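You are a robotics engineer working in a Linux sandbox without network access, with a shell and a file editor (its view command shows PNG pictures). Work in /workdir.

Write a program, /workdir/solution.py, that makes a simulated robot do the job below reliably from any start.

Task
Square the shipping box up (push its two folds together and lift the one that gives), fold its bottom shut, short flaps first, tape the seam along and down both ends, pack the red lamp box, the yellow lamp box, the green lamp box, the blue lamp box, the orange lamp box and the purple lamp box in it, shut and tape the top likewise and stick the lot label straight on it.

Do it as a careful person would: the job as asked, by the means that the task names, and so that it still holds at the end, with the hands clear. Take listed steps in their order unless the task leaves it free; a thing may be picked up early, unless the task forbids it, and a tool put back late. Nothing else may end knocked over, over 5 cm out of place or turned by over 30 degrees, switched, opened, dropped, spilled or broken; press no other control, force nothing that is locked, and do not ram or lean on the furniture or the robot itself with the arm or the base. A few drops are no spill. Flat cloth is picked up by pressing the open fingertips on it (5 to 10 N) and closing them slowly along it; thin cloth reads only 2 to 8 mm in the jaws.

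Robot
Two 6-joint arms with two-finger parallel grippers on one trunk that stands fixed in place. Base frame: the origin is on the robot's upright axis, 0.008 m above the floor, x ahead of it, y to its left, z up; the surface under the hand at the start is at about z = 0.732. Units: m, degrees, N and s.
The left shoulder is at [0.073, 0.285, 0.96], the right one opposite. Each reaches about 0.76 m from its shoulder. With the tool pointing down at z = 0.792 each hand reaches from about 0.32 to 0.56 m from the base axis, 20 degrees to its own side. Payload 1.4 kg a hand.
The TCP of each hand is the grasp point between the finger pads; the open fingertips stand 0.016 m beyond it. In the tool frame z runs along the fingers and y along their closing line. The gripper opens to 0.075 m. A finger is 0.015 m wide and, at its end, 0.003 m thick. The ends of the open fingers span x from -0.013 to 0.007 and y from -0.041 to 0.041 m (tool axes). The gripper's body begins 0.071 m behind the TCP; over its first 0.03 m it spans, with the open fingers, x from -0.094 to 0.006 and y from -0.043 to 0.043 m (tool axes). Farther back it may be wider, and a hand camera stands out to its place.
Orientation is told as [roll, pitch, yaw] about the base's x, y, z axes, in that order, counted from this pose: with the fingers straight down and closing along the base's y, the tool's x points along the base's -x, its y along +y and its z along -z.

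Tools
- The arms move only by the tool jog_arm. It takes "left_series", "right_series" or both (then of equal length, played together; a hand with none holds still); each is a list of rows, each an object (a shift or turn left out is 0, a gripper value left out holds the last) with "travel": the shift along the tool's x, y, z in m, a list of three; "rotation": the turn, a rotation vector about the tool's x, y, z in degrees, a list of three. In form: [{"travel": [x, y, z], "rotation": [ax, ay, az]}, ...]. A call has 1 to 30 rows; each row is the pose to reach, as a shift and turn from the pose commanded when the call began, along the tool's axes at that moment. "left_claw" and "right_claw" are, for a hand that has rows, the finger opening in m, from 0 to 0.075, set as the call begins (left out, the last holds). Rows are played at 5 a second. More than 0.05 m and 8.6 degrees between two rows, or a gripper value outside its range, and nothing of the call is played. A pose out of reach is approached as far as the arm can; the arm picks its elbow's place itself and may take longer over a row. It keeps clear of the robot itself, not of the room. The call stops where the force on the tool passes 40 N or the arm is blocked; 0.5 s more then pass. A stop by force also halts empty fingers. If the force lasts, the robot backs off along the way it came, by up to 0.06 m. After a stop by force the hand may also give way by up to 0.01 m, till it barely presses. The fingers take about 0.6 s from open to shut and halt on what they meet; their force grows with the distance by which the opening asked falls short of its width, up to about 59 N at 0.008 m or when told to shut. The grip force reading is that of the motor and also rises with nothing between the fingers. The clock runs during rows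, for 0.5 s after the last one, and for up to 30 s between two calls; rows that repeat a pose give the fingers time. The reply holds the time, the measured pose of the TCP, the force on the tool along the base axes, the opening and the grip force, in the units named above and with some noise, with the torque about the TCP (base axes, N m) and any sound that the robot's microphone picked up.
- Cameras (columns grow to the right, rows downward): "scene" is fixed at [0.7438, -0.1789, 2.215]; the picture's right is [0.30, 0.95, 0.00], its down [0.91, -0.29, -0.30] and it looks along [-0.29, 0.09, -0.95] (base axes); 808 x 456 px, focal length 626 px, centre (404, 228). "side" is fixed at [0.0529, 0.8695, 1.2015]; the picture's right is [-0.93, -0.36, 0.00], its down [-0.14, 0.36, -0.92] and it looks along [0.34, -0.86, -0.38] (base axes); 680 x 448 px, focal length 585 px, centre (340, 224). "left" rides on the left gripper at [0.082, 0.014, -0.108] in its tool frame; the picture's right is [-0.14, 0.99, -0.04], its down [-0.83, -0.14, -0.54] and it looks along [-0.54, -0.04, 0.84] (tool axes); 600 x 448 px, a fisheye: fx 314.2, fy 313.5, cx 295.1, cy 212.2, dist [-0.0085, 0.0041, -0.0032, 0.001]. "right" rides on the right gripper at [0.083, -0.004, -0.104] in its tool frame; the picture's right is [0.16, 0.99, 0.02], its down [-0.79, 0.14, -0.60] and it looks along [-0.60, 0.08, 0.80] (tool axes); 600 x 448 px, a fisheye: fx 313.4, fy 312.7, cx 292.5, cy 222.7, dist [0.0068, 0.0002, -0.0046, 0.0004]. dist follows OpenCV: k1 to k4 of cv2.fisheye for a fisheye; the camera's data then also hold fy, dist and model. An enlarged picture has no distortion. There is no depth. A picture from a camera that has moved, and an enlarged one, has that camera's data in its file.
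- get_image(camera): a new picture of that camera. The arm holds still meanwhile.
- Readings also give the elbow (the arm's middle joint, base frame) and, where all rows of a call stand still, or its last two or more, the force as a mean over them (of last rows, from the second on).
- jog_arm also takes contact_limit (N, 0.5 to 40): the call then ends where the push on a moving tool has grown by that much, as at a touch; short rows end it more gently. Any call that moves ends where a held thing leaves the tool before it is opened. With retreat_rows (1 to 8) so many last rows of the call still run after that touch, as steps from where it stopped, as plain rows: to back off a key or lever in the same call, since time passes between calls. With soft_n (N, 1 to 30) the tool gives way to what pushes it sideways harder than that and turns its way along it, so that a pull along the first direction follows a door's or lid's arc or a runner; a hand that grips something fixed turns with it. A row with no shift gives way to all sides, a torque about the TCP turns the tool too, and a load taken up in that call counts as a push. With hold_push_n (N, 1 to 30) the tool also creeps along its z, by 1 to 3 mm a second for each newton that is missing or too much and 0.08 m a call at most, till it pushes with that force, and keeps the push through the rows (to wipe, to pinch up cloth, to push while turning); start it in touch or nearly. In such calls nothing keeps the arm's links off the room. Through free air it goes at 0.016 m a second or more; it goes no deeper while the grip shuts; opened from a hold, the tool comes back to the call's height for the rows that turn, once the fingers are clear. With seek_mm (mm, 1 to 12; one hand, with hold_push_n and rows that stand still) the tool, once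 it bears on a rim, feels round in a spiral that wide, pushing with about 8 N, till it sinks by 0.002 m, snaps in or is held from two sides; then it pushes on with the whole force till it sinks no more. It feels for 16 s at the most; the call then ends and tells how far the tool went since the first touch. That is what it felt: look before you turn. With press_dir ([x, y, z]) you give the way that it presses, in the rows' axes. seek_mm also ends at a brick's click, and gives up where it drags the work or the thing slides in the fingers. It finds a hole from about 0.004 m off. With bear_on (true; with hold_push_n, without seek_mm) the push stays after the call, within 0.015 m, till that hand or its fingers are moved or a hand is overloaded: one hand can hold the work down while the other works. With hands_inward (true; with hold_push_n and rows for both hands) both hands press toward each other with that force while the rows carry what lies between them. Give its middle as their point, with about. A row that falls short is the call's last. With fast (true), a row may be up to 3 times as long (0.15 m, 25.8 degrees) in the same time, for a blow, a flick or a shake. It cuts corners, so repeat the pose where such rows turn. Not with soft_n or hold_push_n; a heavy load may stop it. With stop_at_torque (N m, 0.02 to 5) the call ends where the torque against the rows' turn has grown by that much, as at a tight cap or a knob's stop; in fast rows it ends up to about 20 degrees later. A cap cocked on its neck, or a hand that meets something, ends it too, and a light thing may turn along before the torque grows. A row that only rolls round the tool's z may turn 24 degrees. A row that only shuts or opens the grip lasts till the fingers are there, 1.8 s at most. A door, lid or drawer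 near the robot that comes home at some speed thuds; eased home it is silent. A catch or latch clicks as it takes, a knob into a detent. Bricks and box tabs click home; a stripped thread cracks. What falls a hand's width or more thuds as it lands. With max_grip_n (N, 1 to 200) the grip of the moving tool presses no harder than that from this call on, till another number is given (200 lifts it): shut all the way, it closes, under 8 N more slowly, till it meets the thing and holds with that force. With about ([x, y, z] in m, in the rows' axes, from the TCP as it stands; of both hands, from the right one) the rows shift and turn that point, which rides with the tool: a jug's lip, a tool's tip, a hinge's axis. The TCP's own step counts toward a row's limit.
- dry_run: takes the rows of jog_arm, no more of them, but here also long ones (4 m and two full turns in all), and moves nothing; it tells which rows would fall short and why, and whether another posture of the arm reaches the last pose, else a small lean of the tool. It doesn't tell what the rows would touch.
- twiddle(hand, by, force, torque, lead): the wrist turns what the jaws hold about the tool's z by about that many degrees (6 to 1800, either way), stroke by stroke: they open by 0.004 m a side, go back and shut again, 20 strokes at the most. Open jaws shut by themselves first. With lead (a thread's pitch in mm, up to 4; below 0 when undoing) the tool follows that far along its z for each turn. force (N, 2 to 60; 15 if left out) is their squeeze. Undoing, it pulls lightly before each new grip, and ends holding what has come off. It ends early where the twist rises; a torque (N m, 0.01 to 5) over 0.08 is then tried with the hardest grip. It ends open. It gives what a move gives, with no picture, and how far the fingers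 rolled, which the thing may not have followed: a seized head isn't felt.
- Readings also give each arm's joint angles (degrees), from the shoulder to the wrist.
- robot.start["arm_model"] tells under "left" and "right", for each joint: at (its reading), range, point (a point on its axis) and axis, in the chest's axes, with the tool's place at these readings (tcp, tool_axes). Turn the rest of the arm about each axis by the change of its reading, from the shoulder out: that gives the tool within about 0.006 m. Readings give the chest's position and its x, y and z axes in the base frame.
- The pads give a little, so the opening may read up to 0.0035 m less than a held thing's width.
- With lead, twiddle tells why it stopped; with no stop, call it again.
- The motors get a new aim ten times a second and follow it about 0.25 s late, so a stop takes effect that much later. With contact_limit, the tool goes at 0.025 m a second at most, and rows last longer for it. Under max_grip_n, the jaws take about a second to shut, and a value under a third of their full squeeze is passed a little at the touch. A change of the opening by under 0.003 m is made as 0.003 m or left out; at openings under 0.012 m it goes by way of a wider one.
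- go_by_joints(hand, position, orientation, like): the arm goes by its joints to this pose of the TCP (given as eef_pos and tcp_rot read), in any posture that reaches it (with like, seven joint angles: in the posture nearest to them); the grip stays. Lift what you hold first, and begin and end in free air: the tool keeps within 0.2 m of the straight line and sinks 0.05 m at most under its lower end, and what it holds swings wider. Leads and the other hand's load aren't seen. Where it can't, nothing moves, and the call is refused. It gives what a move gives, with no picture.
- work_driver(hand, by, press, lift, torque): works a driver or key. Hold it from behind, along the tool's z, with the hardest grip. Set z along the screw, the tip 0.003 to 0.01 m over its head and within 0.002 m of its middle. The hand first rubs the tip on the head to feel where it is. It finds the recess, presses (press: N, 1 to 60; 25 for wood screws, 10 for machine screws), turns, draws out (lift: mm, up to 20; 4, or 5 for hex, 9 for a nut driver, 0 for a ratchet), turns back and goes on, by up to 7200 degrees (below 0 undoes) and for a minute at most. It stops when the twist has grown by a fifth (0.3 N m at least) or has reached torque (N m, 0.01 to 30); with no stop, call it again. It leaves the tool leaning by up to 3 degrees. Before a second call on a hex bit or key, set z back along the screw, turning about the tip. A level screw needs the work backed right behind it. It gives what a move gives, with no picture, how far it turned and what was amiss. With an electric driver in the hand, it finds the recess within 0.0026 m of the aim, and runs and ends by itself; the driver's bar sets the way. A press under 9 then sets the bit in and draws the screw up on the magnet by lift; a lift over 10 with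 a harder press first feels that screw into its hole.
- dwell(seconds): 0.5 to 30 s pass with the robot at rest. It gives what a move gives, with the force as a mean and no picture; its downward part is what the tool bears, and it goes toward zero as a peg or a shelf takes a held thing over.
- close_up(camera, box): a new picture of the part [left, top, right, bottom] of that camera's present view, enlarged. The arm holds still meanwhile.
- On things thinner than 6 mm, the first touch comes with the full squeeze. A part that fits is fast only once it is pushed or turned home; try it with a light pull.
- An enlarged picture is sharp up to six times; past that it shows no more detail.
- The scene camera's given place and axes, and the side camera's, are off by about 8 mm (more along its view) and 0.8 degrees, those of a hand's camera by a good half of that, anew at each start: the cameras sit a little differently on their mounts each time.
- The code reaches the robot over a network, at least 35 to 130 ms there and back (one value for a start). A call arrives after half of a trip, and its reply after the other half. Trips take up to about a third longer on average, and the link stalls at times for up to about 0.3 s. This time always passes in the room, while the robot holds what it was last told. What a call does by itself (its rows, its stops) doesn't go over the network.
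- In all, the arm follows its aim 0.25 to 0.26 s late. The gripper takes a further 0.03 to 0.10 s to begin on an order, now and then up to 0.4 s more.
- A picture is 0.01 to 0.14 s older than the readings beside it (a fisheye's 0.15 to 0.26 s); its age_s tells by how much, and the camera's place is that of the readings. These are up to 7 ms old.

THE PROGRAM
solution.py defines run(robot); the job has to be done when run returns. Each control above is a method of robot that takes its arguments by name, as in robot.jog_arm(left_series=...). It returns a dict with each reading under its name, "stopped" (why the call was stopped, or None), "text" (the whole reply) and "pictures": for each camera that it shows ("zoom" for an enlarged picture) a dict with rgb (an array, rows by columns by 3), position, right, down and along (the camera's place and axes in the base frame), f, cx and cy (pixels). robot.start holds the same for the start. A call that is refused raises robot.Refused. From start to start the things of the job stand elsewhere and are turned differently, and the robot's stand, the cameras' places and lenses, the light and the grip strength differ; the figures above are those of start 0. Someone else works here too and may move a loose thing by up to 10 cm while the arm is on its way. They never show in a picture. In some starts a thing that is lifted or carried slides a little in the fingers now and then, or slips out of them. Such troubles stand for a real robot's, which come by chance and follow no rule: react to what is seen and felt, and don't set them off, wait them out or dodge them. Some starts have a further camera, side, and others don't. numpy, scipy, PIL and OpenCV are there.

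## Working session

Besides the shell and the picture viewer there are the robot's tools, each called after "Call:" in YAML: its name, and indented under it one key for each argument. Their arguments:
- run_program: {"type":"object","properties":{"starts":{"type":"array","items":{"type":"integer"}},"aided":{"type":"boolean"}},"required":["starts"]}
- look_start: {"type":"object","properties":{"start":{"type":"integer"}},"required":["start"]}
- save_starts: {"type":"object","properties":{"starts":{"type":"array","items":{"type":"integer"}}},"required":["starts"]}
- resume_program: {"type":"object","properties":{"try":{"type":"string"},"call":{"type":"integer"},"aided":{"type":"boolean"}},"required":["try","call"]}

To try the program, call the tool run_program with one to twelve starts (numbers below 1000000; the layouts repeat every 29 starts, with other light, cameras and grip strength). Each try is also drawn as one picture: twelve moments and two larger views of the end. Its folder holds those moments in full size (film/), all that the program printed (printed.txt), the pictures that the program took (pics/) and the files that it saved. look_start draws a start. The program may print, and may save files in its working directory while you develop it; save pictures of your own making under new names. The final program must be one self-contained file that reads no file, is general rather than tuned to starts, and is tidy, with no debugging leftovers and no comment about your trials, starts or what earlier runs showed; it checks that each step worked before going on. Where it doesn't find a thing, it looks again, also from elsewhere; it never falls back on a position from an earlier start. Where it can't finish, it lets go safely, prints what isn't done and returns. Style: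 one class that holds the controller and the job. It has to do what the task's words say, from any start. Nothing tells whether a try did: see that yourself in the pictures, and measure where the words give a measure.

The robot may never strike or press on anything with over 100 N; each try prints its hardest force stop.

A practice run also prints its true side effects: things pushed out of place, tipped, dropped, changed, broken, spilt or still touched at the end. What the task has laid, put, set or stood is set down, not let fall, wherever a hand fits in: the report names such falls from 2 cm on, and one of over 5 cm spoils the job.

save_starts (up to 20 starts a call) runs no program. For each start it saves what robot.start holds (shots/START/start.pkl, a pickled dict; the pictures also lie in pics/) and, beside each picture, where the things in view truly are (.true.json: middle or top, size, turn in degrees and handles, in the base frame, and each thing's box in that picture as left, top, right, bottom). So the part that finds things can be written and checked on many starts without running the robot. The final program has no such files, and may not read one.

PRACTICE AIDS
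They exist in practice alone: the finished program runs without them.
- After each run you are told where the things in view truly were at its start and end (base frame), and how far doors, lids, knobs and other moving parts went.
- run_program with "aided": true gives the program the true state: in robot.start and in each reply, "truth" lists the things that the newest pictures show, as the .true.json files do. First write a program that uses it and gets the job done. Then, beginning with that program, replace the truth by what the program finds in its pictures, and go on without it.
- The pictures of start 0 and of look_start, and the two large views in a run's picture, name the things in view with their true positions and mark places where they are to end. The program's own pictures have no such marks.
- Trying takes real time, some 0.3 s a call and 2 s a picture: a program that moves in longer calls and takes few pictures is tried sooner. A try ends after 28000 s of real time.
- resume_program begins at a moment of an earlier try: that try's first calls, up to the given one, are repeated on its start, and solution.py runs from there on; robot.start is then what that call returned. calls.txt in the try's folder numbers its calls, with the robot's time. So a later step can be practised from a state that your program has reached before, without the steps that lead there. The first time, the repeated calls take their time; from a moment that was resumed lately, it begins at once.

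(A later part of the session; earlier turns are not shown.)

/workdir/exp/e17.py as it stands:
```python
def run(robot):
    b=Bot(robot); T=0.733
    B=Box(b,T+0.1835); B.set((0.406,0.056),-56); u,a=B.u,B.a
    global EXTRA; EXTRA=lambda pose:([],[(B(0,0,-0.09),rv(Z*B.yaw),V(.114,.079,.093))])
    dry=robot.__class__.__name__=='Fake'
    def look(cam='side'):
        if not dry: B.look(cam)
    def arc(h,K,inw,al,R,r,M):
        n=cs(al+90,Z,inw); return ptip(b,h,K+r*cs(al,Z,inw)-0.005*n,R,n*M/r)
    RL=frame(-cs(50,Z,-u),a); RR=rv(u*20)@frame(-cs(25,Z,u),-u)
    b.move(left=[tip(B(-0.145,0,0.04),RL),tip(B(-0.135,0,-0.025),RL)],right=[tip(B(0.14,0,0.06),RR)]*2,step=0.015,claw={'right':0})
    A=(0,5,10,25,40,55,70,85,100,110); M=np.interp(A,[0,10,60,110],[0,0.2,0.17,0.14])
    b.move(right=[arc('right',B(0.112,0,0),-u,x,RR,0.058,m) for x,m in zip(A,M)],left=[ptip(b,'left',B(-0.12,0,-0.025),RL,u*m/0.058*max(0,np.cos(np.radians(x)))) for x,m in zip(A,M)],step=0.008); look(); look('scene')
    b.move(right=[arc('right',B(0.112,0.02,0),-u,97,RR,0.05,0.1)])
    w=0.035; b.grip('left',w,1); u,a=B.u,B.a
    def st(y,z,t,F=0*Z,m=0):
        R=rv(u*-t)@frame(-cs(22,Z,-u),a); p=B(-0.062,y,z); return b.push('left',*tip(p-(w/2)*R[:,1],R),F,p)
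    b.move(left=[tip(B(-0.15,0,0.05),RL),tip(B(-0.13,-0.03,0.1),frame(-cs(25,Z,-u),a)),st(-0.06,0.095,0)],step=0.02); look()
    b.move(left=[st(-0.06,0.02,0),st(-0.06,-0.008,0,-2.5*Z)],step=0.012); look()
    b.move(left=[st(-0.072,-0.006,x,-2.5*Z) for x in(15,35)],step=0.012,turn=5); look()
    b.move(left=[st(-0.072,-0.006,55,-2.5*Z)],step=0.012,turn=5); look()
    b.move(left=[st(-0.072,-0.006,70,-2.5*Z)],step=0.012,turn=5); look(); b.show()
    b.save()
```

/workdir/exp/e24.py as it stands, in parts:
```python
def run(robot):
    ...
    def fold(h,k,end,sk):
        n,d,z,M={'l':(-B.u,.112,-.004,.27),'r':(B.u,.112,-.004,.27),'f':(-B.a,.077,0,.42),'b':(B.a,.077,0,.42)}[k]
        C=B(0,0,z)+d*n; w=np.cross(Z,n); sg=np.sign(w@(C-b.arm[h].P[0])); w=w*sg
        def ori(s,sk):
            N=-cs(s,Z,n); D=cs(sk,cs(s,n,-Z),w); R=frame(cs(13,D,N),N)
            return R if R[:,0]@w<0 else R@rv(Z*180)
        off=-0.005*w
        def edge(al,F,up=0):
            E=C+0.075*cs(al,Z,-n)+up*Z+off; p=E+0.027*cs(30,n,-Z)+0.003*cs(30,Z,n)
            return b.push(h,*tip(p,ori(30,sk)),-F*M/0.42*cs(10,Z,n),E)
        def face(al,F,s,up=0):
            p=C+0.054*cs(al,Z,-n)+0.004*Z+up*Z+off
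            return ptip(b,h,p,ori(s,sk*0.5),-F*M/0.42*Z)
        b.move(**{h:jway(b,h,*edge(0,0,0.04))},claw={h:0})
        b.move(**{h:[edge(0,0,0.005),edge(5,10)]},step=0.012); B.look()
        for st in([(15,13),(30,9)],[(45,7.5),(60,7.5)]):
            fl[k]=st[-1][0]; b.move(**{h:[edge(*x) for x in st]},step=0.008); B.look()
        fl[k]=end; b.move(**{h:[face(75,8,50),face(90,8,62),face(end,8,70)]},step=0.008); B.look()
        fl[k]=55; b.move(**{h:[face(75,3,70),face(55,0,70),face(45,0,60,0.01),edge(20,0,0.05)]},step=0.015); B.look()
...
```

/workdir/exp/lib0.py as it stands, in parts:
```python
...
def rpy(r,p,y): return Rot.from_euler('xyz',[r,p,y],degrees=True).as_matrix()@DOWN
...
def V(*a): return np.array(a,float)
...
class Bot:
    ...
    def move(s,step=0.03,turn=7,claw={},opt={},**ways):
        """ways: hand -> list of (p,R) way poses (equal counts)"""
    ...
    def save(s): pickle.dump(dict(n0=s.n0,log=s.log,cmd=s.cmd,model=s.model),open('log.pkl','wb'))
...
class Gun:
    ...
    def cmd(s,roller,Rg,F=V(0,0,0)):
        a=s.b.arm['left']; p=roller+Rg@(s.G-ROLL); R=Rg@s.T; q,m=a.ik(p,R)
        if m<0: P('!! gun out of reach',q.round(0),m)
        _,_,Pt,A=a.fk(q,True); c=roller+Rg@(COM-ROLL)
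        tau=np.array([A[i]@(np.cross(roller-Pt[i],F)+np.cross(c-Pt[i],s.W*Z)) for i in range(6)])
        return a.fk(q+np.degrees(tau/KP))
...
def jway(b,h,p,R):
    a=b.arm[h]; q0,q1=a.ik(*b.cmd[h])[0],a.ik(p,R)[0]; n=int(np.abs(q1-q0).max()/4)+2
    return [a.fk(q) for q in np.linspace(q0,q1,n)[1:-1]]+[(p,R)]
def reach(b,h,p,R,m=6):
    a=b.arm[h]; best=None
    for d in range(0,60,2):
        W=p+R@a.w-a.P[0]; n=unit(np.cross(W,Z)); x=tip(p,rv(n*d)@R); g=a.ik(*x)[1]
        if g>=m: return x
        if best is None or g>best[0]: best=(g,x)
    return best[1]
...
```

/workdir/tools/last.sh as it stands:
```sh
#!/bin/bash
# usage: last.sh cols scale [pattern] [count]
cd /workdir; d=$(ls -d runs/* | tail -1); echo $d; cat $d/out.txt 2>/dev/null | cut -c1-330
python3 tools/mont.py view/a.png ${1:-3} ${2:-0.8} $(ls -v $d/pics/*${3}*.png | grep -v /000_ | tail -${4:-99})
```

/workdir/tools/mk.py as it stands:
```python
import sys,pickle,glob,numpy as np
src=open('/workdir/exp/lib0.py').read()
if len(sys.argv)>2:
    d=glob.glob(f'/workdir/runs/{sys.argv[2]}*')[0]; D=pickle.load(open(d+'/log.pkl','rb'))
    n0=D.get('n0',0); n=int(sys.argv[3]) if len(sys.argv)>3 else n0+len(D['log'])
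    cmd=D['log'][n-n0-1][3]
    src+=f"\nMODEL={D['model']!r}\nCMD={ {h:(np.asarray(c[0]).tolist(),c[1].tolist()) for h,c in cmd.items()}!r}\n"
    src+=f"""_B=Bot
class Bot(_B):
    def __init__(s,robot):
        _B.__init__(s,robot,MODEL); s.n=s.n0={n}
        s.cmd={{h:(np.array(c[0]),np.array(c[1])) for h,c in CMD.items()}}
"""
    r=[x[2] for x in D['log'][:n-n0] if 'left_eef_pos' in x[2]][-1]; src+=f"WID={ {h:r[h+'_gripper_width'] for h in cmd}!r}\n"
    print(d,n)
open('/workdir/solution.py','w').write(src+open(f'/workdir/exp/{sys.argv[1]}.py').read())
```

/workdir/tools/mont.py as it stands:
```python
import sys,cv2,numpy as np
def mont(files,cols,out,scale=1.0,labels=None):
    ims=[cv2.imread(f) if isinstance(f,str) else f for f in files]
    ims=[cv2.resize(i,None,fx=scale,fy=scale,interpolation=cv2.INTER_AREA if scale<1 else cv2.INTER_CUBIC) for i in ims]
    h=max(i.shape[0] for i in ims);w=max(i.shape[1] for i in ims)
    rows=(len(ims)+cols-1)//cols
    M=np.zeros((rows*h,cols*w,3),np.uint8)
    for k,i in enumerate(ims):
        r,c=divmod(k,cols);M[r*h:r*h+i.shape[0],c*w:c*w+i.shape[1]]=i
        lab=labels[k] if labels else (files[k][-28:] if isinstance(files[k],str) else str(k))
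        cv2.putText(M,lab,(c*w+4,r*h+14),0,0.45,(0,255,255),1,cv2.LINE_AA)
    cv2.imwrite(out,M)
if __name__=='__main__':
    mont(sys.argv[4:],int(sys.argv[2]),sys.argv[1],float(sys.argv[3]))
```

View /workdir/view/a.png

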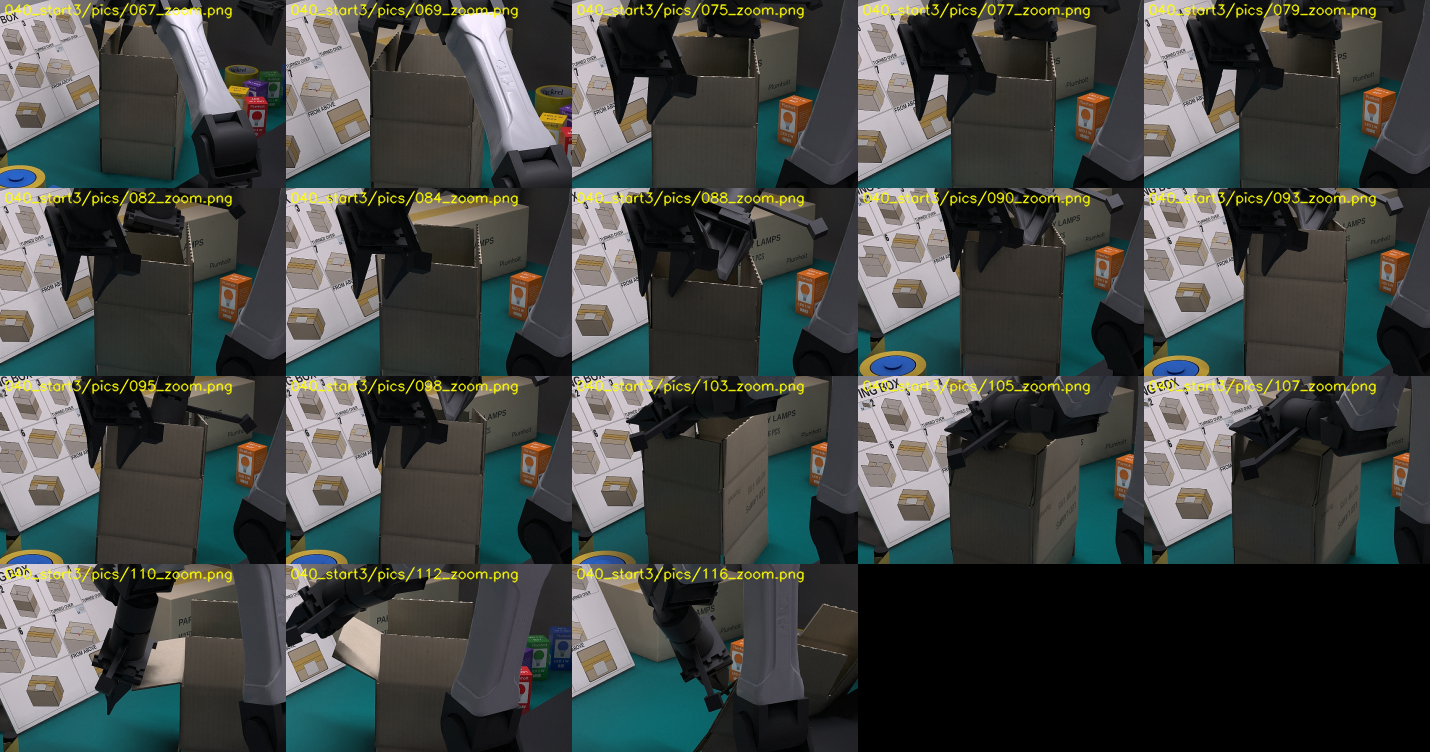

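```bash
cd /workdir; python3 - <<'E'
s=open('exp/e24.py').read()
s=s.replace("""    B.look()
    b.move(left=jway(b,'left',*reach(b,'left',V(0.3,0.3,1.05),rpy(0,0,-20))))
""","""    p,R=b.cmd['left']; b.move(left=[(p+0.06*Z,R)],step=0.02)
    b.move(left=jway(b,'left',V(0.33,0.3,1.1),rpy(0,-25,-10))); B.look()
""")
s=s.replace("        off=-0.005*w\n","""        off=0.005*w; c0=B.c
        def look():
            B.look()
            if np.linalg.norm(B.c-c0)>0.035: b.save(); raise SystemError('moved')
""").replace("; B.look()\n        ","; look()\n        ")
open('exp/e24.py','w').write(s)
E
grep -n look exp/e24.py | cut -c1-50; python3 tools/mk.py e24 022 54; python3 tools/dry.py 3 | head -4
```

```text
12:        def look():
13:            B.look()
22:        b.move(**{h:[edge(0,0,0.005),edge(5,10)
24:            fl[k]=st[-1][0]; b.move(**{h:[edge(
25:        fl[k]=end; b.move(**{h:[face(75,8,50),f
26:        fl[k]=55; b.move(**{h:[face(75,3,70),fa
28:    b.move(left=jway(b,'left',V(0.33,0.3,1.1),r
/workdir/runs/022_start3 54
1 arms 277 lamps 116 margin 2 29 box 87 159 [ 29.  39.  24.  85.  85. -26.] [  0.   0. 110.  59.  90.   0.]
2 arms 304 lamps 116 margin 3 29 box 131 159 [ -1.  -8.  84.  79.  85. -10.] [  0.   0. 110.  59.  90.   0.]
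3 arms 196 lamps 118 margin 9 29 box 190 44 [ -1.  -8.  84.  79.  85. -10.] [ 41.  34.  64.  51. 134. -22.]
4 arms 197 lamps 196 margin 9 39 box 190 8 [ -1.  -8.  84.  79.  85. -10.] [ 42.  36.  74.  45. 130. -21.]
```

Call:
resume_program:
  try: "022_start3"
  call: 54
  aided: true

```text
start 3: the program crashed; ended at 78 s after 1 calls; force stops 0; side effects: none; picture: runs/041_start3/film.png
truly, at the start (base frame, m): shipping box middle [0.472, 0.069, 0.735], turned -88.0 degrees; red lamp box middle [0.316, -0.224, 0.777], turned 42.0 degrees; shipping box inside top [0.423, 0.068, 0.811], turned -88.0 degrees; yellow lamp box middle [0.383, -0.257, 0.777], turned -160.0 degrees; green lamp box middle [0.384, -0.418, 0.777], turned -133.0 degrees; blue lamp box middle [0.371, -0.509, 0.777], turned 38.0 degrees; orange lamp box middle [0.493, -0.281, 0.777], turned 177.0 degrees; purple lamp box middle [0.378, -0.332, 0.777], turned -2.0 degrees; lot label middle [0.499, 0.501, 0.808], turned -67.0 degrees; shipping box front bottom flap middle [0.379, 0.066, 0.735], turned to 0.0 degrees (shut 90.0, open 0.0); shipping box back bottom flap middle [0.383, -0.083, 0.744], turned to 0.0 degrees (shut 90.0, open 0.0); shipping box left bottom flap middle [0.382, 0.102, 0.741], turned to 0.0 degrees (shut 90.0, open 0.0); shipping box back wall middle [0.477, -0.081, 0.744], turned to 178.0 degrees (shut 90.0, open 0.0); shipping box left wall middle [0.471, 0.104, 0.741], turned to 2.0 degrees (shut 90.0, open 0.0); shipping box back top flap middle [0.57, -0.078, 0.744], turned to 0.0 degrees (shut 90.0, open 0.0); shipping box left top flap middle [0.561, 0.107, 0.741], turned to 0.0 degrees (shut 90.0, open 0.0)
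truly, at the end (base frame, m): shipping box middle [0.372, -0.009, 0.864], turned -59.0 degrees; red lamp box middle [0.316, -0.224, 0.777], turned 42.0 degrees; shipping box inside top [0.438, 0.03, 0.914], turned -59.0 degrees; yellow lamp box middle [0.383, -0.257, 0.777], turned -160.0 degrees; green lamp box middle [0.384, -0.418, 0.777], turned -133.0 degrees; blue lamp box middle [0.371, -0.509, 0.777], turned 38.0 degrees; orange lamp box middle [0.493, -0.281, 0.777], turned 177.0 degrees; purple lamp box middle [0.378, -0.332, 0.777], turned -2.0 degrees; lot label middle [0.499, 0.501, 0.808], turned -67.0 degrees; shipping box back bottom flap middle [0.507, 0.062, 0.958], turned to 0.5 degrees (shut 90.0, open 0.0); shipping box back wall middle [0.508, 0.063, 0.864], turned to 92.9 degrees (shut 90.0, open 0.0); shipping box right bottom flap middle [0.497, -0.07, 0.954], turned to -0.0 degrees (shut 90.0, open 0.0); shipping box left bottom flap middle [0.383, 0.123, 0.954], turned to -0.0 degrees (shut 90.0, open 0.0); shipping box front bottom flap middle [0.372, -0.009, 0.958], turned to 0.0 degrees (shut 90.0, open 0.0); shipping box right wall middle [0.497, -0.07, 0.864], turned to 87.1 degrees (shut 90.0, open 0.0); shipping box left wall middle [0.383, 0.123, 0.864], turned to 87.1 degrees (shut 90.0, open 0.0)
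truly, parts that move: shipping box front bottom flap turns from 90 (shut) to 0 (open) degrees: 0 at the start, 0 to 0 on the way, 0 at the end; shipping box back bottom flap turns from 90 (shut) to 0 (open) degrees: 0 at the start, 0 to 0.5 on the way, 0.5 at the end; shipping box left bottom flap turns from 90 (shut) to 0 (open) degrees: 0 at the start, 0 to 0 on the way, -0 at the end; shipping box back wall turns from 90 (shut) to 0 (open) degrees: 178 at the start, 92.9 to 178 on the way, 92.9 at the end; shipping box left wall turns from 90 (shut) to 0 (open) degrees: 2 at the start, 2 to 87.1 on the way, 87.1 at the end; shipping box back top flap turns from 90 (shut) to 0 (open) degrees: 0 at the start, 0 to 0 on the way, 0 at the end; shipping box left top flap turns from 90 (shut) to 0 (open) degrees: 0 at the start, 0 to 0 on the way, 0 at the end; shipping box right bottom flap turns from 90 (shut) to 0 (open) degrees: -0 at the start, -0 to -0 on the way, -0 at the end
Traceback (most recent call last):
  File "solution.py", line 266, in run
    p,R=b.cmd['left']; b.move(left=[(p+0.06*Z,R)],step=0.02)
                       ~~~~~~^^^^^^^^^^^^^^^^^^^^^^^^^^^^^^^
  File "solution.py", line 106, in move
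    r=s.call('jog_arm',**k)
  File "solution.py", line 66, in call
    r=getattr(s.robot,name)(**k); s.n+=1
Refused: row 1 steps farther than a row can; nothing moved
```

```bash
cd /workdir; tools/last.sh 5 0.42 zoom 20
```

```text
runs/041_start3
!! out of reach left 2 3 [ 29.  49.  14. 106.  85. -26.] -78.2
```

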